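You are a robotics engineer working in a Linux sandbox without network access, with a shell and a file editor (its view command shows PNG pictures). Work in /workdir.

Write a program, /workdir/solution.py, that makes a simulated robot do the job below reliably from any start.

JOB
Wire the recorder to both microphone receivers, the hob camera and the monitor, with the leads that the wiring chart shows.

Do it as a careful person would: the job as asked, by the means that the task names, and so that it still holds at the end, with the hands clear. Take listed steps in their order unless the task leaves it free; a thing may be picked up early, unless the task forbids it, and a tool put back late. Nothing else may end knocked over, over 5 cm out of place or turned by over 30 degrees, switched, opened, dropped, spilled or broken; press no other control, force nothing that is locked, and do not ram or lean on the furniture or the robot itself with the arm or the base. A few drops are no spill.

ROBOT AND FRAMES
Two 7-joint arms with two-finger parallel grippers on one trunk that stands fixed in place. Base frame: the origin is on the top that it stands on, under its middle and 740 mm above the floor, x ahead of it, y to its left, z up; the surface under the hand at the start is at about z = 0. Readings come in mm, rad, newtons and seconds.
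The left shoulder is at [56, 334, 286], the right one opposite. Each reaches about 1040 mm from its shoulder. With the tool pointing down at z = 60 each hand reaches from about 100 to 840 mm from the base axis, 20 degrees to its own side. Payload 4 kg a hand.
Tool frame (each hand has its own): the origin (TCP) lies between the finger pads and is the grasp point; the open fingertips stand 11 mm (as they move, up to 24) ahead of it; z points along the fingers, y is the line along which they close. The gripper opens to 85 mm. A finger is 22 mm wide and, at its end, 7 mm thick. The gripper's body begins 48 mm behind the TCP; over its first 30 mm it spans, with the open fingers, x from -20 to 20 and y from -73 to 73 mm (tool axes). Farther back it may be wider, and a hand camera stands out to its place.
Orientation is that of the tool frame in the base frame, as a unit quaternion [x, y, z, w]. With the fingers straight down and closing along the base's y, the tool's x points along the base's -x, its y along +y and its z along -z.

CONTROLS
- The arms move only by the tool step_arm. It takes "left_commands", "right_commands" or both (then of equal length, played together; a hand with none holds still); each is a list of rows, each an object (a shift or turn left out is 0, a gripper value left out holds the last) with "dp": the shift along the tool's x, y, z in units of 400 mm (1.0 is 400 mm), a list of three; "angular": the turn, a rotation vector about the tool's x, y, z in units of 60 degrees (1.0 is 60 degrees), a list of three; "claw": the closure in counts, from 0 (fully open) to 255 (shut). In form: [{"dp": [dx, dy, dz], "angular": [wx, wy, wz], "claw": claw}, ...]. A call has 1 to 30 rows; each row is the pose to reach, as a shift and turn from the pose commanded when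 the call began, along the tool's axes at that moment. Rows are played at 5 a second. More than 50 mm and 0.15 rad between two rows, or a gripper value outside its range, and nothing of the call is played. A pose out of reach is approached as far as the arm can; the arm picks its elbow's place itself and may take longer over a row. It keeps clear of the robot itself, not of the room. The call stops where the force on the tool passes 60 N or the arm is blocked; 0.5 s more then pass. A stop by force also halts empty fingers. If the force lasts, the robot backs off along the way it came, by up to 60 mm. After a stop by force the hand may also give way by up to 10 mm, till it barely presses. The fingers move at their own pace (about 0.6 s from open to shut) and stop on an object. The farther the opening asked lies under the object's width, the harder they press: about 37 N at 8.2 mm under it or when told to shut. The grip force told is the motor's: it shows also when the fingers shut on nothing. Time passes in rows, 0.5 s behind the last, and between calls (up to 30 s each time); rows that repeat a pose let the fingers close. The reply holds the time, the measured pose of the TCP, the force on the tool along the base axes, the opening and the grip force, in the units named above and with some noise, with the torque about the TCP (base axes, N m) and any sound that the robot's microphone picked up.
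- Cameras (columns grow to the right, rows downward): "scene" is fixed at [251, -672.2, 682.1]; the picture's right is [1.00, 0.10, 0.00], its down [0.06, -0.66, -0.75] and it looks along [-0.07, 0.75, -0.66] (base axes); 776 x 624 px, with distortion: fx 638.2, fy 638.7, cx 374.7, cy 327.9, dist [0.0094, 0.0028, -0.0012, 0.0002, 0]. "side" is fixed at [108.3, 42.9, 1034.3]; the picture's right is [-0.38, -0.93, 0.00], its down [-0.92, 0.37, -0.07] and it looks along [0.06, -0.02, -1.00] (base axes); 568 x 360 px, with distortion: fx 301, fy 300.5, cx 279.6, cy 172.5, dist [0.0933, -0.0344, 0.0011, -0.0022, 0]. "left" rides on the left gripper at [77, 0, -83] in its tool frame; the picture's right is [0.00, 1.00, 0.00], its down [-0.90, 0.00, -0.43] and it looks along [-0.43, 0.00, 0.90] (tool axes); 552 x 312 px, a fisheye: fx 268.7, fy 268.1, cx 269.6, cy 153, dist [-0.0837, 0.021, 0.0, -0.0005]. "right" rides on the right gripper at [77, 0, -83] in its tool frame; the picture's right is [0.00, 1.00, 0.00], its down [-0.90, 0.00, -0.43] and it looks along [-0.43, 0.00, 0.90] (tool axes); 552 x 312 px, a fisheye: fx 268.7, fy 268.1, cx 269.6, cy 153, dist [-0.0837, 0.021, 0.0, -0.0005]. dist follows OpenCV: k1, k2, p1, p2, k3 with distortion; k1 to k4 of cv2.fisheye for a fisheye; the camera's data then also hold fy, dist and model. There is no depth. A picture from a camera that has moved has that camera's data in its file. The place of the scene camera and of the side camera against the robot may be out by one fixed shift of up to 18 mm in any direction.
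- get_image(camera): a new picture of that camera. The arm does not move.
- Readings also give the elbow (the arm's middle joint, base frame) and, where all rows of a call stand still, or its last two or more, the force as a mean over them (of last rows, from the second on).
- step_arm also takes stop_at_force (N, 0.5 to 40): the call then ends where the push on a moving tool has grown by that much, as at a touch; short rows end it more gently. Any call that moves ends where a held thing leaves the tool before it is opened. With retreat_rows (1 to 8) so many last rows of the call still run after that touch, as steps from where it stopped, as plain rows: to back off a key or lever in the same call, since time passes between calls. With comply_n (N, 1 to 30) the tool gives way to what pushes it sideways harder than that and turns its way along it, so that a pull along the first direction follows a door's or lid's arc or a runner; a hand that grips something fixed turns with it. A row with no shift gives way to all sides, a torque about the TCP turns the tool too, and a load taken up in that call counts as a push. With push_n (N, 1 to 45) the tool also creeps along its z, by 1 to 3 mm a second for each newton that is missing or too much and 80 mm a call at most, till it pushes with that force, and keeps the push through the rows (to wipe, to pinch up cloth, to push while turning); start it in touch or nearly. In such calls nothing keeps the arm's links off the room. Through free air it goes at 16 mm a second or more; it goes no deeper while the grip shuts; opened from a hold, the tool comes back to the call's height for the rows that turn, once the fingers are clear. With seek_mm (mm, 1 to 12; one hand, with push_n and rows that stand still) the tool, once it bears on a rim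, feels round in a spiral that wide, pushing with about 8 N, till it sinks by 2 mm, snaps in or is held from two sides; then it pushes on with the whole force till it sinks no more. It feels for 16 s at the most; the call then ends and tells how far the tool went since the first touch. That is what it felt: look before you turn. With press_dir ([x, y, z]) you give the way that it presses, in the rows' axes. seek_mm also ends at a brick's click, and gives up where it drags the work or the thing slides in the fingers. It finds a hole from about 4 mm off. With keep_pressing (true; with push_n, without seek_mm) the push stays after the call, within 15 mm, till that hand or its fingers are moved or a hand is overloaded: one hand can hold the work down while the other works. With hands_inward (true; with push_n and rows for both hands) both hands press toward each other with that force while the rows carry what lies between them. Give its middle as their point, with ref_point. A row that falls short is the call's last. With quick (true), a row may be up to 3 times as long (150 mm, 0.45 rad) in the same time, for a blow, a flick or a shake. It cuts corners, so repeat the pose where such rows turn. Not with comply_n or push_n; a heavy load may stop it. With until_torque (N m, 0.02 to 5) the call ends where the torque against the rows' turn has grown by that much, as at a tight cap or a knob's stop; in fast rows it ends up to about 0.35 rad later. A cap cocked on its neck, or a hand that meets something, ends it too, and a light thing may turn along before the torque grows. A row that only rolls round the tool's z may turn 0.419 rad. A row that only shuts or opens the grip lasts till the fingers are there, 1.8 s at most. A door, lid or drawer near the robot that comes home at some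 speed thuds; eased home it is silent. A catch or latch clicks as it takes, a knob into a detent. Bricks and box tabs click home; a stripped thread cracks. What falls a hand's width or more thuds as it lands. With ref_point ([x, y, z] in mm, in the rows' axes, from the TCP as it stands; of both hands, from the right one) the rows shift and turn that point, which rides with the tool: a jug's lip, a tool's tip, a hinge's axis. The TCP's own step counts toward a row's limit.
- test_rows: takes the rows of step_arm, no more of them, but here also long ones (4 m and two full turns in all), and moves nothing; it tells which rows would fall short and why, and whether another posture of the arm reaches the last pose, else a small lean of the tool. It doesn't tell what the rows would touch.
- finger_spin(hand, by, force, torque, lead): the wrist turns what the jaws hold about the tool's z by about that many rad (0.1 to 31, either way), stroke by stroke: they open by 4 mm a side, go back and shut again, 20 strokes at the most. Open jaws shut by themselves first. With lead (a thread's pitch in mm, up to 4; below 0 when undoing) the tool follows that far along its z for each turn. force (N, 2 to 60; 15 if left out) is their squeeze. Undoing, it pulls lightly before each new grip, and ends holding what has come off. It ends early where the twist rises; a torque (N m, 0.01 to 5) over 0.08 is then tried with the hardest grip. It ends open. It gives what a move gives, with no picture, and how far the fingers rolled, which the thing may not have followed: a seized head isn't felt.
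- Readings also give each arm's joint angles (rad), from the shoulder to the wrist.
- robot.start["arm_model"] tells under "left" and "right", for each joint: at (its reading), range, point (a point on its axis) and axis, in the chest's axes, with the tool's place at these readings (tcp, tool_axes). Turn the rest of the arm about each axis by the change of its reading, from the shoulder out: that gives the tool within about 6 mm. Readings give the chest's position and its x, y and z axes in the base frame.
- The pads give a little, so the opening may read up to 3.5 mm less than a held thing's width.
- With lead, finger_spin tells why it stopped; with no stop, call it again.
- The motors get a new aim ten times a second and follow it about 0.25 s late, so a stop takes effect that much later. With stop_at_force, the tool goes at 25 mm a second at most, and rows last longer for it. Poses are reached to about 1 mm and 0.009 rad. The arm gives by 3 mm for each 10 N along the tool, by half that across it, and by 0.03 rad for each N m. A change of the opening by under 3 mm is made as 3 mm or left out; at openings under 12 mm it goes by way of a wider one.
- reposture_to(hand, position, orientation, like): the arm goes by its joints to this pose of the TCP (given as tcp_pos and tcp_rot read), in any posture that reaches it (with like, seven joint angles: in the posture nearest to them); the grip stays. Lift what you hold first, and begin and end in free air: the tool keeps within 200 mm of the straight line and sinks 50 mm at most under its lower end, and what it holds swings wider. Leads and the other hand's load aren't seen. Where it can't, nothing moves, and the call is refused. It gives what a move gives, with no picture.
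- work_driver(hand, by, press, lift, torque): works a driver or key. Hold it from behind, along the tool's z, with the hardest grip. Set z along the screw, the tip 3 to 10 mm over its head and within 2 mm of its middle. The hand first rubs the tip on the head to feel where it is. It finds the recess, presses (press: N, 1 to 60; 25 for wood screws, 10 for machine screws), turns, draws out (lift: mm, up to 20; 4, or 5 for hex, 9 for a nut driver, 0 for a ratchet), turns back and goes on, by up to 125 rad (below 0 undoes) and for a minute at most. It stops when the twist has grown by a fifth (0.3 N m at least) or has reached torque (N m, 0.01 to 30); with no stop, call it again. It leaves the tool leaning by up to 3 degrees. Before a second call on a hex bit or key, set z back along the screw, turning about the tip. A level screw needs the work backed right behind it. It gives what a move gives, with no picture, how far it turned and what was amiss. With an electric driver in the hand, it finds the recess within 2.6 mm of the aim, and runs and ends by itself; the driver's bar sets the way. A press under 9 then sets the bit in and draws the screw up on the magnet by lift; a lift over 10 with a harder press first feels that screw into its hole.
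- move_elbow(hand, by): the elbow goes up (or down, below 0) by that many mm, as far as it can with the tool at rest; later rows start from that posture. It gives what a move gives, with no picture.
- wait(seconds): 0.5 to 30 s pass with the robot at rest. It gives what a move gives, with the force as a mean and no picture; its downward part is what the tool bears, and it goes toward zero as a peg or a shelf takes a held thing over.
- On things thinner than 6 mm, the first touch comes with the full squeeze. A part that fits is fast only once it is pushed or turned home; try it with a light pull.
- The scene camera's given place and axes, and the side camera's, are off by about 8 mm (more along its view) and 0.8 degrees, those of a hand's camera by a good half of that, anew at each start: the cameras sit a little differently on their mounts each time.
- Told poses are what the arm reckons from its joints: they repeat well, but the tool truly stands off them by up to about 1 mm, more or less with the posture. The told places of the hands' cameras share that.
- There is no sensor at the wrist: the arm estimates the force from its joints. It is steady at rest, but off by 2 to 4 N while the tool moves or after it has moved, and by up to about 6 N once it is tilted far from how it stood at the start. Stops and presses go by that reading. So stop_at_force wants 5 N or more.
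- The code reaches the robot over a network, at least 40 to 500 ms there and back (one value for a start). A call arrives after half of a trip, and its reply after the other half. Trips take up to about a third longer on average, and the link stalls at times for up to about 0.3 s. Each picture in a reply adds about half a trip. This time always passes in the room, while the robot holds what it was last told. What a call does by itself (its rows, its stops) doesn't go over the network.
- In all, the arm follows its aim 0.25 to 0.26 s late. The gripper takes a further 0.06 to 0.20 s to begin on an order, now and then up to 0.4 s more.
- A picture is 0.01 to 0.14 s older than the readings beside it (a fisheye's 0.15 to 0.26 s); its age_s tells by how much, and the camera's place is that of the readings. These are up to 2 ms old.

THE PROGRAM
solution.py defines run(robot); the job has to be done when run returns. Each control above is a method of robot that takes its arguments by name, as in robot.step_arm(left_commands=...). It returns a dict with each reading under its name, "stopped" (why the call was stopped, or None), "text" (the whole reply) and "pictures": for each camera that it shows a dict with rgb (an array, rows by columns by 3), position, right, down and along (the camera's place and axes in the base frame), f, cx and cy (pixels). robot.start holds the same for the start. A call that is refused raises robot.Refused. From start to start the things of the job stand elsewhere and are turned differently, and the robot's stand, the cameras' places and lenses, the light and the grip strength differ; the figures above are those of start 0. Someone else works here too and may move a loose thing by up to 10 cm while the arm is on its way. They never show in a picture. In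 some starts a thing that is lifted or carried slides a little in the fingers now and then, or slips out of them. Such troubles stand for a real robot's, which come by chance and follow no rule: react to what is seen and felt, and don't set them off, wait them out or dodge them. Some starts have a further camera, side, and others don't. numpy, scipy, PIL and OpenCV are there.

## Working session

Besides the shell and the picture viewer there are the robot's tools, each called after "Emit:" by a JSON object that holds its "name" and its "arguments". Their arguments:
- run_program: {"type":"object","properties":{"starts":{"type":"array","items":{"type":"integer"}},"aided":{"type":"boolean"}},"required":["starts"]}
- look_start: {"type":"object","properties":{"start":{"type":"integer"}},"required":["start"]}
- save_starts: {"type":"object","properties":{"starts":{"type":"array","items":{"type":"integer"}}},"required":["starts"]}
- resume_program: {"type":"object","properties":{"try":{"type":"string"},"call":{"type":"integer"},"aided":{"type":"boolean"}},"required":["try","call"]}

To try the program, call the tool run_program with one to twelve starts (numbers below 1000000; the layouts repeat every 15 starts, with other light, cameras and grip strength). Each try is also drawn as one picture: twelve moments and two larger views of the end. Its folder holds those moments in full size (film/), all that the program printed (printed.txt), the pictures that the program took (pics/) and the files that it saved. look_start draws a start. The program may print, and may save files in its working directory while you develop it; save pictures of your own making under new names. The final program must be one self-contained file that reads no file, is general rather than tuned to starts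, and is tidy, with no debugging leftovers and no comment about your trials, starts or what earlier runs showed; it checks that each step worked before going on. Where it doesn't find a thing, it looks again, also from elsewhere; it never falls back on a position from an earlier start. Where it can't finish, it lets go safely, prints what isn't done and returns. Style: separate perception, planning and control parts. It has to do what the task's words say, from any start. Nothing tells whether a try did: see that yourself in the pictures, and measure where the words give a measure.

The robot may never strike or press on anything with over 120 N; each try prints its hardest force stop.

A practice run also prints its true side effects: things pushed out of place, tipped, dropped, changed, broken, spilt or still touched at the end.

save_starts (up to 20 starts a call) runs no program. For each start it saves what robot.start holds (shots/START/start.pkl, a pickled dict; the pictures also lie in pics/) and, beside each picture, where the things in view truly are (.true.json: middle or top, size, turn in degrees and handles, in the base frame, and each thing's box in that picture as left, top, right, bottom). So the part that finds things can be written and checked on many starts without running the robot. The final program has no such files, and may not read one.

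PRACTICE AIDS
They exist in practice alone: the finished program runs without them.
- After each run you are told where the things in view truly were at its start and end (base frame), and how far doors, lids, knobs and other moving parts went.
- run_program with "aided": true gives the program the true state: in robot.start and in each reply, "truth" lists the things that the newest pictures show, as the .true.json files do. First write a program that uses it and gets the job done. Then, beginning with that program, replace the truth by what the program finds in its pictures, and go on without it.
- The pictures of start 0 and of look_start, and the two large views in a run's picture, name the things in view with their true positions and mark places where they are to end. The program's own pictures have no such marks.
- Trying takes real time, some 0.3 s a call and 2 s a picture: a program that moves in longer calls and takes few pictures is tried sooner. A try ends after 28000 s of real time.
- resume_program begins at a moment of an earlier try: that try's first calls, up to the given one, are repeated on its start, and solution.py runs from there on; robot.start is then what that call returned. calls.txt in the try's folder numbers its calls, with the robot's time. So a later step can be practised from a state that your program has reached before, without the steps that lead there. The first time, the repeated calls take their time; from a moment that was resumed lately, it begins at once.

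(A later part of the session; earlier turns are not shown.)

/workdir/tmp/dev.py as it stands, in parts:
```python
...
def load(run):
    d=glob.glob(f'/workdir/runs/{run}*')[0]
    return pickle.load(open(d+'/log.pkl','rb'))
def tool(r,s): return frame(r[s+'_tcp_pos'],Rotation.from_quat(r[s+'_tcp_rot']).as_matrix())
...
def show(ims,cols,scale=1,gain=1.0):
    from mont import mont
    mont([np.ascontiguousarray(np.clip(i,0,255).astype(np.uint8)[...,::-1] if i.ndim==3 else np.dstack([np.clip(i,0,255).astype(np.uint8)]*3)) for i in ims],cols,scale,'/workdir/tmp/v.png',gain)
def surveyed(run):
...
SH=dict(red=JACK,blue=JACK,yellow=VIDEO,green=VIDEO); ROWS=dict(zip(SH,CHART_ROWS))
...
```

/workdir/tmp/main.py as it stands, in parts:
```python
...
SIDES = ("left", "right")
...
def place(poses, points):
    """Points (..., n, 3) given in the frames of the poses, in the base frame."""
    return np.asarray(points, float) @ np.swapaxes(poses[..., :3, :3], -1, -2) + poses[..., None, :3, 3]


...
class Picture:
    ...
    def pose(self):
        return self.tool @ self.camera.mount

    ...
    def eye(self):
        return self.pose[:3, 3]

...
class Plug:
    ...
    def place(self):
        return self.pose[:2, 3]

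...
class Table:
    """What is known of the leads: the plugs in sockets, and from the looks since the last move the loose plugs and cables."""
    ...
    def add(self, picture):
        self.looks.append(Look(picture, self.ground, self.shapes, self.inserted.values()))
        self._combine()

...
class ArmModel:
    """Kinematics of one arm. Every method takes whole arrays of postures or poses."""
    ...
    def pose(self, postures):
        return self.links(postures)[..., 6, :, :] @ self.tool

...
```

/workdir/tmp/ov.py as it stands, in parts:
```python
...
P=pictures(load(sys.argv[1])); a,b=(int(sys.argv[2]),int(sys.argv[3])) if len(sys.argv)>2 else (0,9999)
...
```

```bash
cd /workdir && cat src/4_control.py
```

```text
# ======================================================================================
# Control
# ======================================================================================

class Refusal(Setback):
    """The robot turned a call down, and nothing moved."""


class Link:
    """The line to the robot, with its latest readings."""

    def __init__(self, robot):
        self.robot = robot
        self.reading = robot.start
        self.sounds = []        # a snap for each plug that went home, a pop for each that came out

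    def ask(self, name, **arguments):
        try:
            return getattr(self.robot, name)(**arguments)
        except self.robot.Refused as refusal:
            raise Refusal(f"{name} was refused: {refusal}") from refusal

    def act(self, name, **arguments):
        self.reading = self.ask(name, **arguments)
        self.sounds += re.findall("snap|pop", str(self.reading.get("heard")))
        return self.reading


class Hand:
    """One arm with its gripper and camera."""
    CLAW_COUNTS = ((0, 22, 38.4, 85.3), (255, 190, 140, 0))

    def __init__(self, link, side):
        self.link = link
        self.side = side
        self.camera = Camera(link.reading["pictures"][side], self.pose)

    def _read(self, name):
        return np.array(self.link.reading[f"{self.side}_{name}"], float)

    @property
    def pose(self):
        return frame(self._read("tcp_pos"), Rotation.from_quat(self._read("tcp_rot")).as_matrix())

    @property
    def posture(self):
        return self._read("joint angles")

    @property
    def width(self):
        return float(self._read("width"))

    def picture(self):
        self.link.act("wait", seconds=0.5)
        return Picture(self.link.ask("get_image", camera=self.side)["pictures"][self.side]["rgb"], self.camera, self.pose)

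    def _rows(self, poses, stride):
        """Rows of step_arm that pass through the poses, at most stride mm apart."""
        origin, rows = inverse(self.pose), []
        for last, pose in zip([self.pose, *poses], poses):
            distance, angle = separation(last, pose)
            count = max(1, int(np.ceil(max(distance / stride, angle / 0.12))))
            for share in np.arange(1, count + 1) / count:
                step = origin @ blend(last, pose, share)
                spin = Rotation.from_matrix(step[:3, :3]).as_rotvec()
                rows.append({"dp": (step[:3, 3] / 400).tolist(), "angular": (spin / rad(60)).tolist()})
        return rows

    def _step(self, rows, **options):
        return self.link.act("step_arm", **{f"{self.side}_commands": rows}, **options)

    def can_glide(self, poses):
        rows = self._rows(poses, np.inf)[:30]
        return "fall short" not in self.link.ask("test_rows", **{f"{self.side}_commands": rows})["text"]

    def glide(self, poses, stride=35, **guard):
        """Moves the tool through the poses on straight lines and makes sure that it arrived."""
        poses = list(poses)
        while poses:
            count = max(n for n in range(1, len(poses) + 1) if n == 1 or len(self._rows(poses[:n], stride)) < 30)
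            for way in (poses[:count], poses[count - 1:count]):
                rows = self._rows(way, stride)
                stopped = self._step(rows + rows[-1:], **guard)["stopped"]
                distance, angle = separation(self.pose, way[-1])
                if stopped or distance < 3 and angle < 0.04:
                    break
            if stopped or distance > 5 or angle > 0.06:
                raise Setback(f"the {self.side} hand did not arrive ({stopped or f'{distance:.0f} mm short'})")
            poses = poses[count:]

    def feel(self, pose, force):
        """Moves slowly toward the pose until something pushes back; tells whether it did."""
        stride = max(4, separation(self.pose, pose)[0] / 29)
        return bool(self._step(self._rows([pose], stride), stop_at_force=force)["stopped"])

    def seek(self, direction, tip):
        """Feels round for a hole and pushes into it. The tool gives way about the tip, a point in its own frame."""
        self._step([{}] * 10, push_n=30, seek_mm=5, press_dir=(self.pose[:3, :3].T @ direction).tolist(), ref_point=tip.tolist())

    def open_to(self, width):
        """Sets the opening; 0 shuts the fingers on whatever is between them."""
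        self._step([{"claw": int(round(np.interp(width, *self.CLAW_COUNTS)))}] * 2)

    def repose(self, arm, way, stretch):
        """Goes through the postures by the joints, in stretches short enough to keep to the planned line."""
        for posture in way:
            count = int(np.ceil(np.abs(posture - self.posture).max() / stretch))
            for like in np.linspace(self.posture, posture, count + 1)[1:]:
                pose = arm.pose(like)
                stopped = self.link.act("reposture_to", hand=self.side, position=pose[:3, 3].tolist(), like=like.tolist(),
                                        orientation=Rotation.from_matrix(pose[:3, :3]).as_quat().tolist())["stopped"]
                if stopped or separation(self.pose, pose)[0] > 15:
                    raise Setback(f"the {self.side} arm did not arrive ({stopped or 'out of reach'})")


class Arms:
    """Moves one arm at a time through free air, with the other parked at its own side."""

    def __init__(self, robot):
        self.link = Link(robot)
        self.hands = {side: Hand(self.link, side) for side in SIDES}
        self.models = {side: ArmModel(robot.start, side) for side in SIDES}
        self.room = Room(self.models)
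        self.cameras = [block(x, y, z, bottom=z) for x, y, z in
                        (shot["position"] for name, shot in robot.start["pictures"].items() if name not in SIDES)]
        self.router = Router(self.room)
        self.parked = set()

    @property
    def working_hand(self):
        return self.hands[min(SIDES, key=self.change_cost)]

    def rise(self):
        """Lifts both hands off their starting places, up and away from the chart."""
        for hand in self.hands.values():
            x, _, z = hand.pose[:3, 3]
            hand.glide([shift(min(0, 380 - x), 0, max(0, 400 - z)) @ hand.pose], stride=45)
            hand.open_to(TRAVEL_OPENING)

    def _obstacle(self, side):
        return self.room.arm_blocks(side, self.hands[side].posture)

    def _travel(self, side, posture):
        hand, others = self.hands[side], self._obstacle(opposite(side))
        try:
            hand.repose(self.models[side], self.router.route(side, hand.posture, posture, others), stretch=0.7)
        except Refusal:
            hand.repose(self.models[side], self.router.route(side, hand.posture, posture, others), stretch=0.25)

    def park(self, side):
        """Brings the hand out to the arm's own side, and away from the fixed cameras."""
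        if side in self.parked:
            return
        x, y, _ = self.models[side].base
        forward, outward, heading = grid((-100, 0, 120, 240), (330, 240), rad(np.arange(0, 360, 30)))
        poses = shift(x + forward, y + np.sign(y) * outward, 400) @ pointing_down(heading, 0)
        hiding = 1 - gap(self.cameras, hand_balls(poses, TRAVEL_OPENING), HAND_RADII, most=150) / 150
        costs = 3 * hiding + (330 - outward) / 100 + np.abs(forward - 60) / 200
        posture = self.router.best_posture(side, self.hands[side].posture, poses, costs, self._obstacle(opposite(side)))[1]
        if posture is None:
            raise Setback(f"no place to park the {side} arm")
        self._travel(side, posture)
        self.parked.add(side)

    def go(self, side, posture):
        self.park(opposite(side))
        self.parked.discard(side)
        self._travel(side, posture)
        return self.hands[side]

    def retire(self):
        """Leaves both hands well clear of the work."""
        for side in sorted(SIDES, key=lambda side: self.hands[side].pose[2, 3]):
            try:
                self.park(side)
            except Setback as setback:
                print(f"The {side} arm stays where it is: {setback}.")

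    def starts(self):
        """Each arm's posture, with what it costs to change over to that arm."""
        return {side: (hand.posture, self.change_cost(side)) for side, hand in self.hands.items()}

    def change_cost(self, side):
        return 1.0 if side in self.parked and opposite(side) not in self.parked else 0.0

    def look(self, poses, costs, sides=SIDES):
        """Takes a picture from the best of the tool poses that an arm can reach, or gives None."""
        options = [(*self.router.best_posture(side, self.hands[side].posture, poses, costs + self.change_cost(side),
                                              self.room.parked(opposite(side))), side) for side in sides]
        for _, posture, side in sorted(options, key=lambda option: option[0]):
            try:
                if posture is not None:
                    return self.go(side, posture).picture()
            except Setback as setback:
                print(f"No look with the {side} hand: {setback}.")
        return None


class Handling:
    """Carries out a move with one hand, which already hovers over its spot."""
    SNAG = 11           # a pull of so many N on the cable ends a carry

    def __init__(self, hand, move):
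        self.hand = hand
        self.move = move
        self.path = move.path
        self.taken = False

    @property
    def holding(self):
        return self.taken and self.hand.width > 2

    def _check_hold(self, square=False):
        """Makes sure by their opening that the fingers hold the thing, and if asked that they hold it squarely."""
        under, over = self.move.leeway
        if not -under < self.hand.width - self.move.width < (1.8 if square else over):
            raise Setback(f"the fingers hold {self.hand.width:.1f} mm instead of {self.move.width:.1f} mm")

    def take(self):
        """Feels its way down to the table, shuts the fingers and makes sure of what they hold."""
        hand, grasp = self.hand, self.path[GRASP]
        hand.open_to(self.move.opening)
        if not hand.can_glide(self.path[:GRASP + 1]):
            raise Setback("the hand can't reach down there")
        hand.glide(self.path[:ABOVE + 1], stride=25)
        height = hand.pose[2, 3] - grasp[2, 3] + 1.2 if hand.feel(shift(z=-5) @ grasp, force=6) else 0
        print("   height", round(height, 1))
        if height > 4.5:
            raise Setback(f"the fingers met something {height:.0f} mm too early")
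        hand.glide([shift(z=height) @ grasp])
        hand.open_to(0)
        print("   width", hand.width)
        self.path = shift(z=hand.pose[2, 3] - grasp[2, 3]) @ self.path
        self._check_hold()
        self.taken = True
        self._check_hold(square=bool(self.move.socket))

    def carry(self):
        """Goes along the path up to its last step."""
        self.hand.glide(self.path[GRASP + 1:-1], stride=22, stop_at_force=self.SNAG)
        self._check_hold()

    def lay_down(self):
        self.hand.feel(self.path[-1], force=7)

    def put_back(self, way):
        """Goes back as far as the cable lets it, and feels its way down from there."""
        try:
            self.hand.glide(way[:-1], stride=22, stop_at_force=self.SNAG)
        finally:
            self.hand.feel(shift(z=way[-1][2, 3] - self.hand.pose[2, 3]) @ self.hand.pose, force=7)

    def plug_in(self, socket):
        """From just before the socket's mouth, feels the plug in and pushes till it snaps home."""
        hand, plug, home = self.hand, self.move.plug, self.path[-1]
        seat = socket.pose @ shift(-BODY_HALF)
        stand_off = socket.shape.tip_length + STAND_OFF
        ahead = find_along(hand.picture(), plug.colour, plug.shape, seat @ shift(-stand_off), np.arange(-14, 14.1, 0.5))
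        print("   in hand", ahead)
        if ahead is None or abs(ahead) > 10:
            raise Setback("the plug has shifted in the fingers")
        for _ in range(3):
            depth = self._push_home(socket, home)
            if depth is None:
                return
            jammed = hand.pose
            if depth > 4:
                home = straightened(home, jammed, socket)
            hand.glide([shift(*(-(depth + 8) * seat[:3, 0])) @ jammed, shift(*(-stand_off * seat[:3, 0])) @ home], stride=6)
            self._check_hold(square=True)
        raise Setback("the plug did not go home")

    def _push_home(self, socket, home):
        """Gives None once the plug has snapped in, else how deep its tip got."""
        hand, inward, length = self.hand, socket.pose[:3, 0], socket.shape.tip_length
        heard_before = len(hand.link.sounds)

        def snapped():
            return "snap" in hand.link.sounds[heard_before:]

        def depth():
            return length + (hand.pose[:3, 3] - home[:3, 3]) @ inward

        touched = hand.feel(shift(*(8 * inward)) @ home, force=7)
        print("   touch", (hand.pose[:3, 3] - home[:3, 3]).round(1))
        if touched and not snapped() and depth() < 9:
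            hand.seek(inward, place(inverse(home) @ socket.pose, [[length, 0, 0]])[0])
            print("   seek", (hand.pose[:3, 3] - home[:3, 3]).round(1), round(np.degrees(separation(hand.pose, home)[1]), 1), snapped())
        if touched and not snapped() and depth() > 2:
            hand.feel(shift(*((length - depth() + 35) * inward)) @ hand.pose, force=30)
            print("   push", (hand.pose[:3, 3] - home[:3, 3]).round(1), snapped())
        return None if snapped() else depth()

    def let_go(self):
        """Opens the fingers and draws them out upward between their pads' planes, then also away from the devices."""
        hand = self.hand
        hand.open_to(max(hand.width + 10, self.move.release if self.taken else self.move.opening))
        closing = hand.pose[:3, 1]
        clear = shift(*(28 * unit(np.array([0, 0, 1]) - closing[2] * closing))) @ hand.pose
        back = 15 if self.move.socket and clear[2, 3] > self.path[-1][2, 3] + 15 else 0
        hand.glide([clear, shift(-back, 0, max(125 - clear[2, 3], 25)) @ clear])
        hand.open_to(TRAVEL_OPENING)
```

```bash
cd /workdir && cat src/5_job.py; cat build.sh; cat tmp/describe.py tmp/recorder.py; cat tmp/pr.sh
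```

```text
# ======================================================================================
# The job
# ======================================================================================

class Survey:
    """Finds and names the sockets, calibrates the hand cameras on them and reads the chart."""

    def __init__(self, arms):
        self.arms = arms
        self.pictures = []
        self.sightings = []

    def _look(self, side, target, heading, distance):
        picture = self.arms.look(*views(target, heading, 35, distance), sides=(side,))
        if picture:
            self.pictures.append(picture)
            self.sightings += find_plates(picture)

    def find_sockets(self):
        for side, y, distance in (("right", -170, 300), ("left", 170, 300), ("left", 500, 300), ("right", -500, 300),
                                  ("right", -80, 240), ("right", 120, 240), ("left", 350, 240), ("left", 650, 240)):
            self._look(side, (320, y, SOCKET_HEIGHT), 0, distance)
            sockets = name_sockets(locate_sockets(self.sightings))
            if sockets:
                self.arms.room.set_devices(sockets)
                return sockets
        raise Setback("the sockets were not all found")

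    def calibrate(self, side, sockets):
        """Looks at the sockets within the arm's reach from both sides and from the front."""
        base = self.arms.models[side].base
        places = np.array([socket.pose[:3, 3] for socket in sockets.values()])
        middle = places.mean(axis=0)
        middle[1] = np.clip((middle[1] + base[1]) / 2, places[:, 1].min() + 100, places[:, 1].max() - 100)
        for heading, distance in ((35, 230), (0, 210), (-35, 230))[::1 if side == "left" else -1]:
            self._look(side, middle, heading, distance)

    def read_chart(self, sockets):
        x, y, _ = sockets["CAM"].pose[:3, 3]
        for beside, distance in ((0, 450), (150, 430), (-150, 430), (0, 560)):
            picture = self.arms.look(*views((x + 280, y + beside, 200), 0, 65, distance))
            colours = picture and read_chart(picture)
            if colours:
                return dict(zip(colours, CHART_ROWS))
        raise Setback("the wiring chart could not be read")

    def run(self):
        """Gives the sockets by name, and the names of each lead's two sockets by its colour."""
        sockets = self.find_sockets()
        self.calibrate("left", sockets)
        leads = self.read_chart(sockets)
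        self.calibrate("right", sockets)
        sockets = name_sockets(locate_sockets(self.sightings)) or sockets
        self.arms.room.set_devices(sockets)
        measure_ground(self.pictures, sockets)
        return sockets, leads


class Wiring:
    """Plugs in one lead after the other, looking at the table anew before every move."""
    ROUNDS = 4
    MOVES_FOR_A_LEAD = 12   # in each round
    CLEARING_MOVES = 3      # to get another lead's plugs away from a lead's sockets
    STANDING_OUT = 2.7      # a plug that is further out than this is not home

    def __init__(self, arms, sockets, leads):
        self.arms = arms
        self.sockets = sockets
        self.leads = leads
        self.colours = {name: colour for colour, names in leads.items() for name in names}
        self.table = Table(sockets, {colour: sockets[names[0]].shape for colour, names in leads.items()})
        self.planner = MovePlanner(arms.room, self.table, sockets)
        self.seated = set()     # sockets whose plug was heard to snap in and is seen to be home
        self.clearing_left = dict.fromkeys(leads, self.CLEARING_MOVES)

    def open_sockets(self, colour):
        return [name for name in self.leads[colour] if name not in self.seated]

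    def inspect(self, names):
        """Looks at the sockets from close by, and once more from the side at those that don't seem right."""
        for heading in (0, 30):
            waiting, names = sorted(names, key=lambda name: self.sockets[name].pose[1, 3]), []
            while waiting:
                places = np.array([self.sockets[name].pose[:3, 3] for name in waiting])
                count = np.sum(places[:, 1] < places[0, 1] + 150)
                picture = self.arms.look(*views(places[:count].mean(axis=0), heading, 15, 180 + 12 * count))
                for name in waiting[:count]:
                    out = picture and self.table.inspect(picture, name, self.colours[name])
                    print("   inspect", name, out)
                    if out is None or out > self.STANDING_OUT:
                        names.append(name)
                waiting = waiting[count:]
        self.seated -= set(names)

    def find_plugs(self, colour):
        """Looks down on the table from both sides of where the lead's plugs were last seen, and then from elsewhere."""
        wanted = sum(name not in self.table.inserted for name in self.leads[colour])
        y = self.table.last_seen.get(colour, np.mean([self.sockets[name].pose[1, 3] for name in self.leads[colour]]))
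        way = 1 if self.arms.working_hand.pose[1, 3] < y else -1
        spots = ((130, -100), (130, 100), (130, -260), (130, 260), (210, 0), (60, 0), (130, -450), (130, 450))
        for number, (before, beside) in enumerate(spots):
            plugs = self.table.loose(colour)
            if len(plugs) >= wanted and (number > 3 or all(self.table.baseline(plug) > 110 for plug in plugs)):
                break
            picture = self.arms.look(*views((self.table.ground.front - before, y + way * beside, 0), 0, 0, 400))
            if picture:
                self.table.add(picture)
        return self.table.loose(colour)

    def tasks(self, colour):
        """What could be moved next for the lead, the most pressing first, as plugs with the sockets to make way for.

        Another lead's plug that lies close before one of its sockets would later be out of the fingers' reach.
        """
        names = self.open_sockets(colour)
        part_way = [self.table.inserted[name] for name in names if name in self.table.inserted]
        places = np.array([self.sockets[name].pose[:2, 3] for name in names])
        in_the_way = [plug for plug in self.table.plugs if plug.colour != colour and self.open_sockets(plug.colour)
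                      and (np.abs(plug.place - places) < CRAMPED - 10).all(axis=1).any()]
        clearing = [([plug], names) for plug in in_the_way if self.clearing_left[colour] > 0]
        return [([plug], ()) for plug in part_way] + clearing + [(self.table.loose(colour), ())]

    def choose(self, colour):
        for plugs, make_way in self.tasks(colour):
            names = self.open_sockets(plugs[0].colour if plugs else colour)
            move = self.planner.best_move(plugs, names, self.arms.starts(), make_way=make_way)
            print("plan", describe(move))
            if move:
                return move, make_way
        return None, ()

    def plan(self, colour):
        """Chooses a move, brings the hand over its spot, and settles the move from a close look."""
        self.find_plugs(colour)
        for tolerance in (2, 4, np.inf):
            move, make_way = self.choose(colour)
            if move is None:
                return None
            hand = self.arms.go(move.side, move.posture)
            if move.plug.socket:
                return move
            self.table.add(hand.picture())
            plugs = list(filter(move.plug.is_at, self.table.plugs))
            if not plugs:
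                self.table.forget(but_last=True)
                raise Setback("a plug no longer lies where it was seen")
            settled = self.planner.best_move(plugs, self.open_sockets(move.plug.colour), {move.side: (hand.posture, 0)},
                                             near=move.spot, make_way=make_way)
            print("  ->", describe(settled))
            if settled and settled.cost < move.cost + tolerance:
                self.clearing_left[colour] -= bool(make_way)
                return settled
            self.planner.failed.append(move.path[GRASP])
        return None

    def carry_out(self, move):
        handling = Handling(self.arms.hands[move.side], move)
        heard_before = len(self.arms.link.sounds)
        touched = {move.plug.socket} - {None}
        try:
            handling.take()
            handling.carry()
            if move.socket:
                touched.add(move.socket)
                handling.plug_in(self.sockets[move.socket])
                self.seated.add(move.socket)
            else:
                handling.lay_down()
        except Setback as setback:
            print("   setback", setback)
            self.planner.failed.append(move.path[GRASP])
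            if handling.holding:
                touched = {move.plug.socket} - {None}
                handling.put_back(self.planner.way_back(move, handling.hand.pose))
            raise
        finally:
            self.table.forget()
            handling.let_go()
            if "pop" in self.arms.link.sounds[heard_before:]:
                print("   POP")
                touched |= self.seated
            self.inspect(touched)

    def wire(self, colour):
        impasses = 0
        for _ in range(self.MOVES_FOR_A_LEAD):
            if not self.open_sockets(colour) or impasses == 2:
                return
            try:
                move = self.plan(colour)
                if move:
                    self.carry_out(move)
                else:
                    impasses += 1
                    self.table.forget()
            except Setback as setback:
                print(f"The {colour} lead: {setback}.")

    def order(self):
        """The leads in the job's order; of the two microphones', the one with a plug nearer the devices goes first."""
        first, second, *rest = self.leads
        nearness = {colour: max((plug.place[0] for plug in self.find_plugs(colour)), default=0)
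                    for colour in (first, second)}
        return sorted(nearness, key=nearness.get, reverse=True) + rest

    def run(self):
        colours = self.order()
        for _ in range(self.ROUNDS):
            for colour in colours:
                self.wire(colour)
            self.inspect(self.seated)
            if len(self.seated) == len(self.sockets):
                return


def run(robot):
    arms = Arms(robot)
    wiring = None
    try:
        arms.rise()
        wiring = Wiring(arms, *Survey(arms).run())
        wiring.run()
    except Setback as setback:
        print(f"Stopped: {setback}.")
    finally:
        arms.retire()
    missing = [name for row in CHART_ROWS for name in row if wiring is None or name not in wiring.seated]
    if missing:
        print(f"Not done: no plug is home in {', '.join(missing)}.")
    else:
        print("All four leads are plugged in at both ends.")
#!/bin/bash
# usage: build.sh [extra files appended for development]
cd /workdir; cat src/[1-5]*.py > tmp/main.py; cat tmp/main.py "$@" > solution.py; python -m py_compile solution.py && wc -l solution.py


def describe(m):
    if m is None: return 'NONE'
    g=m.path[GRASP]; e=m.path[-1]; hd=lambda T:np.degrees(np.arctan2(-T[0,1],T[1,1])+0)
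    return f"{m.cost:.1f} {m.side[0]} {m.plug.colour} {'cable' if m.width<6 else 'pin' if m.width<7 else 'edge' if m.width==12 else 'ENDS' if m.width>40 else 'body'} plug{m.plug.place.round()} h{np.degrees(heading_of(m.plug.pose)):.0f} spot{m.spot.round()} hand{hd(g):.0f} tilt{np.degrees(np.arcsin(-g[2,0])):.0f} open{m.opening:.0f} -> {m.socket or e[:2,3].round()} h{hd(e):.0f}"


# ---- development only: records every call
import pickle as _pickle, time as _time, traceback as _traceback
_plain_run = run
class _Recorder:
    def __init__(s, robot):
        s._robot = robot; s.start = robot.start; s.Refused = robot.Refused; s.log = [('start', {}, robot.start)]
        s.out = open('trace.txt', 'w'); s.cpu = _time.process_time()
    def __getattr__(s, name):
        def call(**kw):
            cpu = _time.process_time() - s.cpu
            try:
                r = getattr(s._robot, name)(**kw)
            except s.Refused as e:
                s.log.append((name, kw, str(e))); print(len(s.log) - 1, name, 'REFUSED', e, file=s.out, flush=True); raise
            s.log.append((name, kw, r)); s.cpu = _time.process_time()
            h = kw.get('hand') or kw.get('camera') or ('left' if 'left_commands' in kw else 'right')
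            opts = {k: v for k, v in kw.items() if k in ('stop_at_force', 'push_n', 'seek_mm')}
            extra = {k: str(v)[:90] for k, v in r.items() if not k.startswith(('left_', 'right_', 'chest', 'left joints', 'right joints', 'taken')) and k not in ('text', 'clock', 'stopped', 'pictures', 'truth')}
            print(len(s.log) - 1, name[:6], h[0], r.get('clock', ''), f'cpu{cpu:.1f}' if cpu > 0.5 else '', opts or '', r.get(h + '_tcp_pos', ''), r.get(h + '_wrist_force', ''), r.get(h + '_width', ''), extra or '',
                  r['text'][:150] if name == 'test_rows' else '', file=s.out, flush=True)
            return r
        return call
def run(robot):
    global print
    import builtins
    rec = _Recorder(robot); debug = open('debug.txt', 'w')
    def print(*a, **k):
        if 'file' in k: return builtins.print(*a, **k)
        if not str(a[0]).startswith((' ', 'plan')): builtins.print(f'[{len(rec.log) - 1}]', *a, **k)
        builtins.print('#', *a, file=rec.out, flush=True); builtins.print(f'[{len(rec.log) - 1}]', *a, file=debug, flush=True)
    try:
        _plain_run(rec)
    except Exception:
        print(_traceback.format_exc())
    finally:
        _pickle.dump(rec.log, open('log.pkl', 'wb'))
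#!/bin/bash
# short log of runs: pr.sh 019_start3 ...
for r in "$@"; do for d in /workdir/runs/$r; do echo "== $(basename $d)"; f=$d/debug.txt; [ -f $f ] || f=$d/printed.txt
grep -v -e "inspect.* -\?[012]\.[0-9]*\(e-[0-9]*\)\?$" -e "   touch" -e "^\[[0-9]*\] plan [0-9]" -e "in hand -\?[0-4]\." -e "True$" -e "   setback" $f | sed -E 's/([0-9]\.[0-9])[0-9]+/\1/; s/ spot\[[^]]*\]//; s/ +/ /g; s/\. / /g; s/\.\]/]/g' | cut -c1-200; done; done
```

```bash
cd /workdir && ls runs | tail -20; ls runs/024_start49; cat tmp/dev.py; cat tmp/t4.py; cat tmp/t31.py; cat tmp/sg.py; cat tmp/t20.py
```

```text
022_start12
022_start13
022_start14
022_start7
022_start8
023_start37
023_start42
023_start43
024_start36
024_start44
024_start45
024_start46
024_start47
024_start48
024_start49
024_start50
024_start53
024_start54
024_start55
024_start56
calls.txt
debug.txt
film
film.png
log.pkl
pics
printed.txt
solution.py
trace.txt
import pickle,time,sys,glob,os
os.system('cat /workdir/src/[1-5]*.py > /workdir/tmp/main.py')
sys.path.insert(0,'/workdir/tmp')
from main import *
import main
np.set_printoptions(precision=2,suppress=True,linewidth=180)
def load(run):
    d=glob.glob(f'/workdir/runs/{run}*')[0]
    return pickle.load(open(d+'/log.pkl','rb'))
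def tool(r,s): return frame(r[s+'_tcp_pos'],Rotation.from_quat(r[s+'_tcp_rot']).as_matrix())
def pictures(log):
    out={}; last=log[0][2]; cams={s:Camera(last['pictures'][s],tool(last,s)) for s in SIDES}
    for i,(n,kw,r) in enumerate(log):
        if n=='get_image':
            s=kw['camera']; p=Picture(r['pictures'][s]['rgb'],cams[s],tool(last,s)); p.reading=last; p.n=i; p.side=s; out[i]=p
        elif isinstance(r,dict) and 'clock' in r: last=r
    return out
def truth(start):
    import json
    T={}
    for f in glob.glob(f'/workdir/shots/{start%15}/pics/*.true.json'):
        for t in json.load(open(f))['things']:
            if 'plug' in t['name']:
                h=rad(t['yaw']+90); back=10 if 'jack' in t['name'] else -0.5
                T[(t['name'].split()[0],t['centre'][0]-back*np.cos(h),t['centre'][1]-back*np.sin(h))]=wrap(h)
    return [(*k,v) for k,v in T.items()]
def show(ims,cols,scale=1,gain=1.0):
    from mont import mont
    mont([np.ascontiguousarray(np.clip(i,0,255).astype(np.uint8)[...,::-1] if i.ndim==3 else np.dstack([np.clip(i,0,255).astype(np.uint8)]*3)) for i in ims],cols,scale,'/workdir/tmp/v.png',gain)
def surveyed(run):
    P=list(pictures(load(run)).values())
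    k=[i for i,p in enumerate(P) if i>5 and p.eye[2]>350 and abs(p.tool[2,2])>.95][0]
    S=[p for p in P[:k] if abs(p.tool[2,2])>.62]
    d=glob.glob(f'/workdir/runs/{run}*')[0]+'/survey.pkl'
    if os.path.exists(d):
        cams,poses=pickle.load(open(d,'rb'))
        for p in P: p.camera.mount,p.camera.ground=cams[p.side]
        return P,{n:Socket(JACK if r else VIDEO,T,[]) for n,(r,T) in poses.items()}
    N=name_sockets(locate_sockets([s for p in S for s in find_plates(p)])); measure_ground(S,N)
    pickle.dump(({p.side:(p.camera.mount,p.camera.ground) for p in P},{n:(s.shape.round,s.pose) for n,s in N.items()}),open(d,'wb'))
    return P,N
def draw(p,blocks,k=3,gain=1.6):
    im=np.clip(cv2.resize(p.rgb,None,fx=k,fy=k,interpolation=cv2.INTER_CUBIC)*gain,0,255).astype(np.uint8)
    for x,y,top,hx,hy,r,h,bot in blocks:
        if hy>500: continue
        T=shift(x,y,0)@turn('z',h); hx+=r; hy+=r
        c=np.array([[-hx,-hy],[hx,-hy],[hx,hy],[-hx,hy],[-hx,-hy]])
        L=[(np.r_[a,top],np.r_[b,top]) for a,b in zip(c,c[1:])]+[(np.r_[a,max(bot,0)],np.r_[a,top]) for a in c[[0,3]]]
        for a,b in L:
            cv2.polylines(im,[np.int32((p.project(place(T,np.linspace(a,b,10)))+.5)*k-.5)],False,(255,0,255),1)
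    return im
SH=dict(red=JACK,blue=JACK,yellow=VIDEO,green=VIDEO); ROWS=dict(zip(SH,CHART_ROWS))
def describe(m):
    if m is None: return 'NONE'
    g=m.path[GRASP]; e=m.path[-1]; hd=lambda T:np.degrees(np.arctan2(-T[0,1],T[1,1])+0)
    return f"{m.cost:.1f} {m.side} {'cable' if m.width<6 else 'body'} plug{m.plug.place.round()} h{np.degrees(heading_of(m.plug.pose)):.0f} spot{m.spot.round()} hand{hd(g):.0f} tilt{np.degrees(np.arcsin(-g[2,0])):.0f} open{m.opening:.0f} -> {m.socket or e[:2,3].round()} h{hd(e):.0f} q{m.posture.round(1)}"
# offline planner test on the first overviews of each layout
import sys; A=sys.argv[1:]
from dev import *
exec(open('describe.py').read())
runs={0:'019_start15',1:'021_start16',2:'020_start2',3:'019_start3',4:'021_start19',5:'020_start5',6:'021_start21',7:'022_start7',8:'022_start8',9:'021_start24',10:'022_start10',11:'022_start11',12:'022_start12',13:'022_start13',14:'022_start14'}
for st in map(int,A):
    run=runs[st]; P,N=surveyed(run); start=load(run)[0][2]
    arms={s:ArmModel(start,s) for s in SIDES}; R=Room(arms); R.set_devices(N); T=Table(N,SH)
    for p in [p for p in P[6:] if p.eye[2]>350 and abs(p.tool[2,2])>.95][:3]: T.add(p)
    M=MovePlanner(R,T,N); print('start',st,len(T.plugs))
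    for c in SH:
        t=time.time(); m=M.best_move(T.loose(c),ROWS[c],{s:(np.array(start[s+'_joint angles']),0) for s in SIDES})
        print(f' {time.time()-t:.1f}s',[int(g.place[0]) for g in T.loose(c)],describe(m))
# t31.py run:n ... : the overview nearest before call n
from dev import *
ims=[];C={}
for a in sys.argv[1:]:
    r,n=a.split(':'); n=int(n)
    if r not in C: C[r]=pictures(load(r))
    P=C[r]; k=max(k for k,p in P.items() if k<=n and p.eye[2]>350 and abs(p.tool[2,2])>.95)
    im=np.ascontiguousarray(np.clip(P[k].rgb[:200,70:490]*1.4,0,255).astype(np.uint8)); cv2.putText(im,f'{r[-2:]}:{k}',(3,195),0,0.5,(255,0,255),1); ims.append(im)
show(ims,3,1.0,1.0)
# sg.py run n n n ... : small full pictures, 3 a row
from dev import *
P=pictures(load(sys.argv[1])); ns=[min(P,key=lambda k:abs(k-int(a))) for a in sys.argv[2:]]
ims=[]
for n in ns:
    im=np.ascontiguousarray(np.clip(P[n].rgb[:250,60:480]*1.4,0,255).astype(np.uint8)); cv2.putText(im,str(n),(3,245),0,0.5,(255,0,255),1); ims.append(im)
show(ims,3,1.0,1.0)
# t20.py run n,n,n [n,n ...] : table from groups of pictures, overlay on the last of each
from dev import *
run=sys.argv[1]; P,N=surveyed(run); P={p.n:p for p in P}
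COL={n:c for c,ns in ROWS.items() for n in ns}
def seated_at(n):
    import re as R
    d=glob.glob(f'/workdir/runs/{run}*')[0]; S={}
    for l in open(d+'/debug.txt' if os.path.exists(d+'/debug.txt') else d+'/printed.txt'):
        m=R.match(r'\[(\d+)\]\s+inspect (.*) (\S+)$',l)
        if m and int(m[1])<=n:
            if m[3]=='None': S.pop(m[2],None)
            else: S[m[2]]=Plug(COL[m[2]],N[m[2]].shape,N[m[2]].pose@shift(-BODY_HALF),socket=m[2])
    return S
def overlay(T,p,k=2.5,box=None):
    im=np.clip(cv2.resize(p.rgb,None,fx=k,fy=k,interpolation=cv2.INTER_CUBIC)*1.4,0,255).astype(np.uint8)
    px=lambda X:np.int32(np.round((p.project(X)+.5)*k-.5))
    pts=T.cable_points()
    for (u,v),z in zip(px(pts),pts[:,2]):
        cv2.circle(im,(int(u),int(v)),1,(255,255,255) if z<8 else (0,255,255) if z<20 else (255,0,255) if z<46 else (0,0,0),-1)
    for g in T.plugs:
        w,h=g.shape.width/2,g.shape.height/2*(not g.shape.round)
        cv2.polylines(im,[px(place(g.pose,[(17,w,h),(-17,w,h),(-17,-w,h),(17,-w,h),(30,0,h)]))],True,(0,0,0),1)
        cv2.polylines(im,[px(np.c_[g.cable,np.full(len(g.cable),2.5)])],False,(255,128,0),1)
    cv2.putText(im,str(p.n),(int(90*k),int(190*k)),0,0.7,(255,0,255),2)
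    return im[:int(195*k),int(85*k):int(455*k)]
if __name__=='__main__':
    ims=[]
    for grp in sys.argv[2:]:
        ns=[min(P,key=lambda k:abs(k-int(a))) for a in grp.split(',')]
        T=Table(N,SH); T.inserted=seated_at(ns[0]); t=time.time()
        for n in ns:
            T.add(P[n]); f=T.looks[-1].plugs; print(n,[(g.colour[0],g.shape.width,*g.place.round(1).tolist(),round(np.degrees(heading_of(g.pose))),float(round(g.doubt/P[n].distance(g.pose[:3,3]),2))) for g in f])
        print('  t',round(time.time()-t,1),len(T.cable_points()))
        ims.append(overlay(T,P[ns[-1]],2.2))
    show(ims,2,1,1)
```

```bash
cd /workdir/tmp && ./pr.sh 024_start49 024_start56 024_start44 024_start54 | cut -c1-170 | head -230
```

```text
== 024_start49
[68] -> 7.0 l yellow body plug[265 16] h124 hand-41 tilt10 open41 -> [199 -65] h-96
[72] height -0.6
[74] width 21.2
[95] -> 1.2 r blue body plug[256 121] h-124 hand-124 tilt0 open28 -> HOST h0
[99] height 0.5
[101] width 14.8
[125] -> 1.7 r blue body plug[218 274] h-60 hand-60 tilt0 open28 -> MIC 2 h0
[129] height 0.4
[131] width 14.8
[153] -> 6.0 r red cable plug[130 2] h-78 hand-75 tilt0 open20 -> [114 148] h-75
[157] height 0.9
[159] width 3.6
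[177] -> 0.9 r red body plug[138 69] h-76 hand-76 tilt5 open28 -> CHEF h0
[181] height 0.6
[183] width 14.8
[205] -> 7.2 r red cable plug[82 6] h-75 hand-79 tilt0 open20 -> [152 131] h-79
[209] height 1.0
[211] width 3.6
[229] -> 0.5 r red body plug[171 44] h-74 hand-74 tilt10 open28 -> MIC 1 h0
[233] height 0.3
[235] width 14.8
[263] -> 1.2 l yellow body plug[224 -11] h122 hand122 tilt5 open34 -> CAMERA h0
[267] height 0.1
[269] width 21.2
[291] -> 2.0 l yellow body plug[ 179 -135] h97 hand82 tilt5 open41 -> CAM h0
[295] height -0.4
[297] width 21.2
[326] -> 7.2 l green ENDS plug[ 149 -174] h83 hand1 tilt-6 open55 -> [ 216 -170] h1
[330] height 0
[332] width 35.5
[386] -> 0.6 l green body plug[ 198 -170] h87 hand87 tilt5 open34 -> MONITOR h0
[390] height 0.4
[392] width 21.2
[444] -> 7.9 l green cable plug[ 126 -171] h90 hand-93 tilt10 open20 -> [ -45 -220] h-93
[448] height 1.1
[450] width 3.2
[508] plan NONE
[553] -> 2.4 l green body plug[ -53 -157] h-63 hand-63 tilt0 open34 -> MON h0
[557] height 0.4
[559] width 21.2
[564] seek [-8.4 8.4 7.9] 4.3 False
[568] seek [-7.9 10.2 3.1] 3.3 False
[572] seek [-7.8 10.1 3.6] 1.9 False
[579] The green lead: the plug did not go home.
[633] plan NONE
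[697] plan NONE
[741] plan NONE
[810] plan NONE
[854] plan NONE
[920] plan NONE
[964] plan NONE
[979] Not done: no plug is home in MON.
== 024_start56
[84] -> 3.9 l blue body plug[295 413] h-68 hand-68 tilt15 open28 -> HOST h0
[88] height 1.0
[90] width 14.9
[120] -> 5.6 r blue body plug[238 424] h-56 hand-56 tilt-20 open28 -> [220 363] h-56
[124] height 1.2
[126] width 14.9
[157] -> 5.1 r blue body plug[219 365] h-60 hand-60 tilt-10 open28 -> [239 365] h-40
[161] height 1.1
[163] width 14.9
[189] -> 5.2 r blue body plug[240 366] h-53 hand-53 tilt-10 open28 -> [219 366] h-73
[193] height 1.2
[195] width 14.9
[219] -> 5.4 r blue body plug[218 365] h-73 hand-73 tilt-10 open28 -> [239 365] h-33
[223] height 1.1
[225] width 14.9
[250] -> 5.2 r blue body plug[240 366] h-52 hand-52 tilt-10 open28 -> [219 366] h-72
[254] height 0
[256] width 14.9
[280] -> 5.3 r blue body plug[219 366] h-72 hand-72 tilt-10 open28 -> [239 366] h-32
[284] height 1.0
[286] width 14.9
[313] -> 5.2 r blue body plug[239 366] h-51 hand-51 tilt-10 open28 -> [219 366] h-71
[317] height 1.3
[319] width 14.9
[342] -> 5.3 r blue body plug[219 365] h-72 hand-72 tilt-10 open28 -> [239 366] h-32
[346] height 1.1
[348] width 14.9
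[374] -> 4.9 r blue body plug[240 364] h-51 hand-51 tilt-10 open28 -> [259 345] h-31
[378] height 0
[380] width 14.9
[405] -> 0.7 r blue body plug[260 343] h-50 hand-50 tilt0 open28 -> MIC 2 h0
[409] height 0
[411] width 14.9
[440] -> 8.0 l red cable plug[117 444] h-84 hand-84 tilt10 open20 -> [ 13 734] h-84
[444] height 1.3
[446] width 3.6
[466] -> 6.8 l red cable plug[ 53 592] h-76 hand-79 tilt0 open20 -> [ 54 734] h-79
[470] height 1.5
[472] width 3.6
[494] -> 1.6 l red body plug[ 77 653] h-78 hand-78 tilt5 open28 -> CHEF h0
[498] height 0.8
[500] width 14.9
[531] -> 4.3 l red body plug[ 9 516] h-111 hand-96 tilt10 open35 -> MIC 1 h0
[535] height 0.4
[537] width 14.9
[572] -> 1.4 r yellow body plug[198 296] h78 hand78 tilt20 open34 -> CAMERA h0
[576] height 0.8
[578] width 21.1
[609] -> 10.4 l yellow cable plug[185 129] h56 hand74 tilt0 open20 -> [ 143 -124] h74
[613] height 1.4
[615] width 3.6
[636] -> 1.4 r yellow body plug[176 7] h48 hand48 tilt5 open34 -> CAM h0
[640] height 0.5
[642] width 21.1
[698] -> 1.0 r green body plug[155 134] h75 hand75 tilt10 open34 -> MONITOR h0
[702] height 0.6
[704] width 20.8
[763] plan NONE
[802] plan NONE
[856] plan NONE
[904] plan NONE
[964] plan NONE
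[1005] plan NONE
[1065] plan NONE
[1112] plan NONE
[1133] Not done: no plug is home in MON.
== 024_start44
[69] -> 10.3 l blue body plug[249 -16] h-110 hand70 tilt-5 open28 -> MIC 2 h180
[73] height 0.8
[75] width 14.8
[103] -> 15.2 r blue cable plug[293 -34] h-105 hand-88 tilt0 open29 -> [101 154] h-88
[107] height 0.3
[109] width 3.6
[126] -> 5.1 r blue body plug[238 9] h-60 hand-60 tilt0 open23 -> HOST h-0
[130] height 0.9
[132] width 14.8
[156] -> 2.0 r red body plug[100 104] h-121 hand-121 tilt5 open23 -> CHEF h-0
[160] height 1.0
[162] width 14.8
[184] -> 1.3 r red body plug[ 80 136] h-105 hand-105 tilt0 open28 -> MIC 1 h-0
[188] height 0.6
[190] width 14.8
[211] -> 8.1 r yellow ENDS plug[ 292 -132] h80 hand-18 tilt6 open55 -> [205 -43] h-18
[215] height 0
[217] width 43.5
[223] The yellow lead: the right hand did not arrive (stopped in row 8 (right hand): the held thing left the tool; the commanded pose is now the measured one).
[233] -> 8.9 r yellow ENDS plug[279 -99] h87 hand5 tilt0 open55 -> [234 -34] h5
[237] height -3.2
[239] width 43.5
[265] -> 3.1 l yellow body plug[229 -74] h70 hand85 tilt5 open41 -> CAMERA h-0
[269] height -0.7
[271] width 21.3
[301] plan NONE
[321] plan NONE
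[336] -> 2.4 r green body plug[149 -35] h68 hand68 tilt5 open34 -> MONITOR h-0
[340] height -0.1
[342] width 20.7
[363] -> 7.4 r green body plug[105 -18] h68 hand38 tilt-30 open52 -> [160 -76] h68
[367] height -1.9
[369] width 21.3
[385] -> 1.6 r green body plug[170 -53] h48 hand48 tilt5 open34 -> MON h-0
[389] height 0.1
[391] width 21.3
[422] plan NONE
[429] plan NONE
[453] plan NONE
[472] plan NONE
[501] plan NONE
[515] plan NONE
[532] Not done: no plug is home in CAM.
== 024_start54
[70] -> 2.8 r blue body plug[276 184] h-121 hand-136 tilt0 open35 -> HOST h-0
[74] height 0.6
[76] width 14.8
[111] -> 1.0 r blue body plug[241 274] h-101 hand-101 tilt5 open28 -> MIC 2 h-0
[115] height 1.4
[117] width 14.8
[138] -> 0.9 r red body plug[132 84] h-52 hand-52 tilt5 open28 -> CHEF h-0
[142] height 1.1
[144] width 14.8
[166] -> 5.9 r red cable plug[108 23] h-70 hand-73 tilt0 open20 -> [ 90 147] h-73
[170] height 1.6
[172] width 3.4
[189] -> 0.5 r red body plug[173 44] h-60 hand-60 tilt10 open28 -> MIC 1 h-0
[193] height 1.2
[195] width 14.8
[235] -> 8.7 l yellow ENDS plug[ 309 -157] h86 hand-12 tilt12 open55 -> [ 142 -129] h-12
[239] height 0
[241] width 35.3
[258] -> 8.4 l yellow ENDS plug[ 260 -153] h87 hand5 tilt0 open55 -> [133 -68] h5
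[262] height 0
[264] width 44.1
[324] -> 7.7 l yellow cable plug[121 -74] h101 hand99 tilt-10 open29 -> [ 37 -162] h99
[328] height 0.7
[330] width 3.4
[385] -> 6.8 l yellow cable plug[ 26 -126] h119 hand-73 tilt0 open20 -> [ -45 -210] h-73
[389] height 1.1
[391] width 6.1
[438] plan NONE
[482] plan NONE
[504] -> 0.6 l green body plug[224 -21] h117 hand117 tilt10 open34 -> MONITOR h-0
[508] height 0.2
[510] width 21.3
[532] -> 0.5 l green body plug[185 -90] h103 hand103 tilt10 open34 -> MON h-0
[536] height 0.2
[538] width 21.3
[602] plan NONE
[641] plan NONE
[694] plan NONE
[736] plan NONE
[787] plan NONE
[829] plan NONE
[843] Not done: no plug is home in CAMERA, CAM.
```

View /workdir/runs/024_start49/film.png

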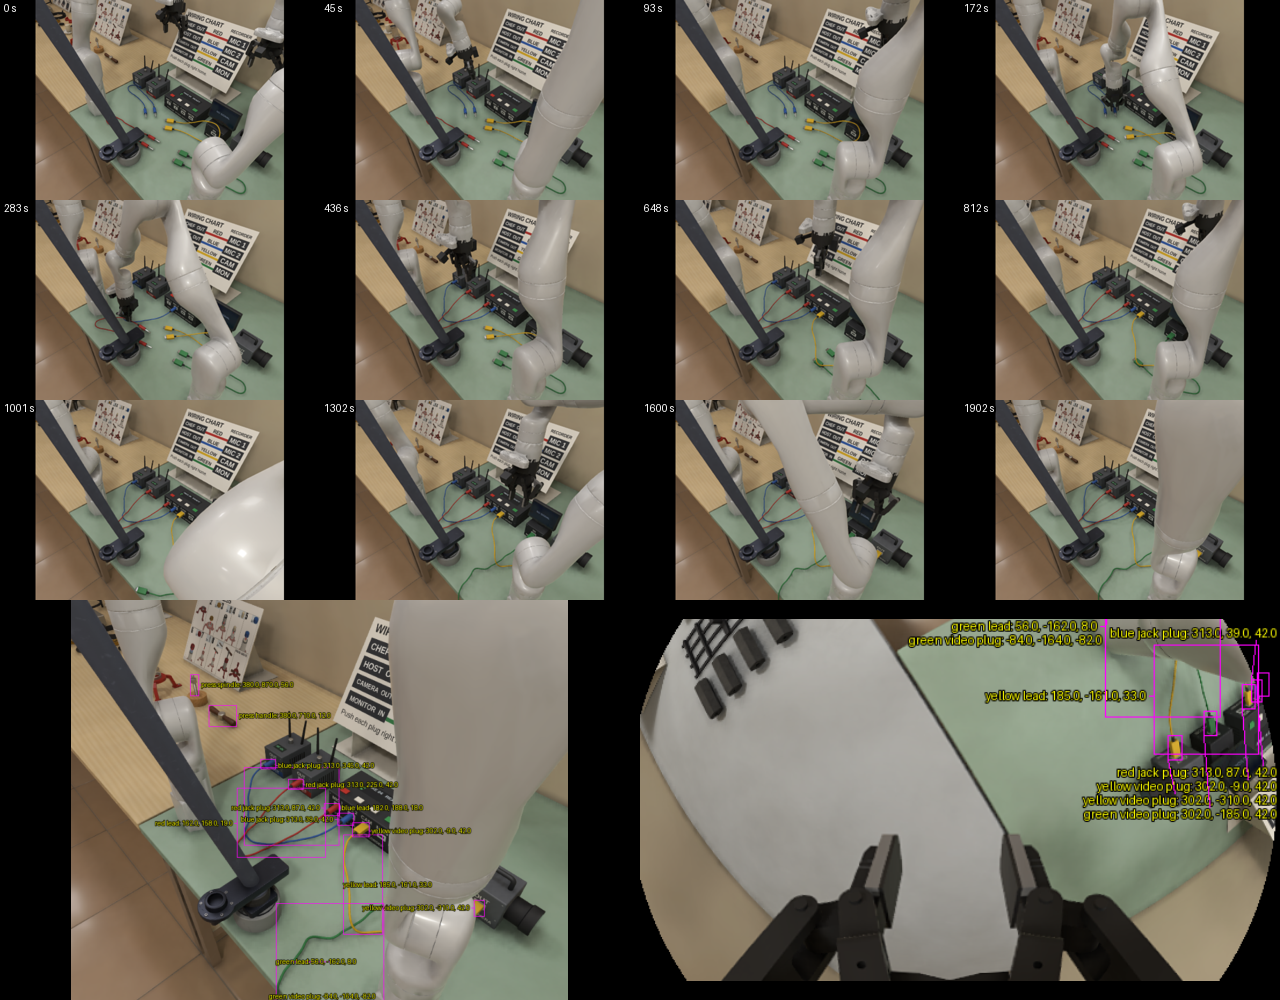

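```bash
cd /workdir/tmp && cat ov.py; cat sm.py; cat > lay.py <<'EOF'
# top-down map of each layout's initial state
from dev import *
runs={0:'019_start15',1:'021_start16',2:'020_start2',3:'019_start3',4:'021_start19',5:'020_start5',6:'021_start21',7:'022_start7',8:'022_start8',9:'021_start24',10:'022_start10',11:'022_start11',12:'022_start12',13:'022_start13',14:'022_start14'}
BGR=dict(red=(230,30,30),blue=(30,60,230),yellow=(220,170,0),green=(0,150,40))
def plot(T,N,arms,title='',k=0.55):
    y0=N['CAM'].pose[1,3]+500; W=int(950*k); H=int(480*k)
    im=np.full((H,W,3),255,np.uint8); px=lambda X:np.int32(np.c_[(y0-np.atleast_2d(X)[:,1])*k,(380-np.atleast_2d(X)[:,0])*k])
    for n,s in N.items(): cv2.circle(im,tuple(px(s.pose[:2,3])[0].tolist()),4,(0,0,0),-1)
    for a in arms.values(): cv2.circle(im,tuple(px(a.base[:2])[0].tolist()),int(50*k),(150,150,150),1)
    cv2.circle(im,tuple(px(np.zeros(2))[0].tolist()),int(52*k),(150,150,150),1)
    for c,pts in T.cables.items():
        for (u,v),z in zip(px(pts),pts[:,2]):
            if 0<=u<W and 0<=v<H: im[v,u]=BGR[c] if z<13 else tuple(int(0.4*a+140) for a in BGR[c])
    for g in T.plugs+list(T.inserted.values()):
        w=g.shape.width/2; L=17+g.shape.tip_length
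        cv2.fillPoly(im,[px(place(g.pose,[(17,w,0),(-17,w,0),(-17,-w,0),(17,-w,0)]))],BGR[g.colour])
        cv2.polylines(im,[px(place(g.pose,[(17,0,0),(L,0,0)]))],False,(0,0,0),2)
    cv2.putText(im,title,(3,H-5),0,0.5,(0,0,0),1); im[:,0]=0; im[0]=0
    return im
def initial(st):
    f=f'/workdir/tmp/init{st}.pkl'
    run=runs[st]; P,N=surveyed(run); start=load(run)[0][2]
    arms={s:ArmModel(start,s) for s in SIDES}; T=Table(N,SH)
    for p in [p for p in P[6:] if p.eye[2]>350 and abs(p.tool[2,2])>.95][:3]: T.add(p)
    return T,N,arms,start
if __name__=='__main__':
    ims=[]
    for st in map(int,sys.argv[1:]):
        T,N,arms,start=initial(st); ims.append(plot(T,N,arms,str(st)))
    show(ims,3,1,1)
EOF
time python lay.py 0 1 2 3 4 5 6 7 8 9 10 11 12 13 14
```

```text
# ov.py run [from to]: overview pictures of a run
from dev import *
P=pictures(load(sys.argv[1])); a,b=(int(sys.argv[2]),int(sys.argv[3])) if len(sys.argv)>2 else (0,9999)
ns=[n for n,p in P.items() if a<=n<=b and p.eye[2]>350 and abs(p.tool[2,2])>.95][:12]; print(ns)
ims=[]
for n in ns:
    im=np.ascontiguousarray(np.clip(P[n].rgb[:190,50:490]*1.4,0,255).astype(np.uint8)); cv2.putText(im,str(n),(3,185),0,0.5,(255,0,255),1); ims.append(im)
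show(ims,3,1.0,1.0)
# sm.py run:n run:n ... : centre crops
from dev import *
C={}
ims=[]
for a in sys.argv[1:]:
    r,n=a.split(':'); n=int(n)
    if r not in C: C[r]=pictures(load(r))
    P=C[r]; p=P[min(P,key=lambda k:abs(k-n))]; ims.append(p.rgb[60:312,170:370])
show(ims,4,1.7,1.5)
real	0m36.700s
user	0m35.350s
sys	0m2.656s
```

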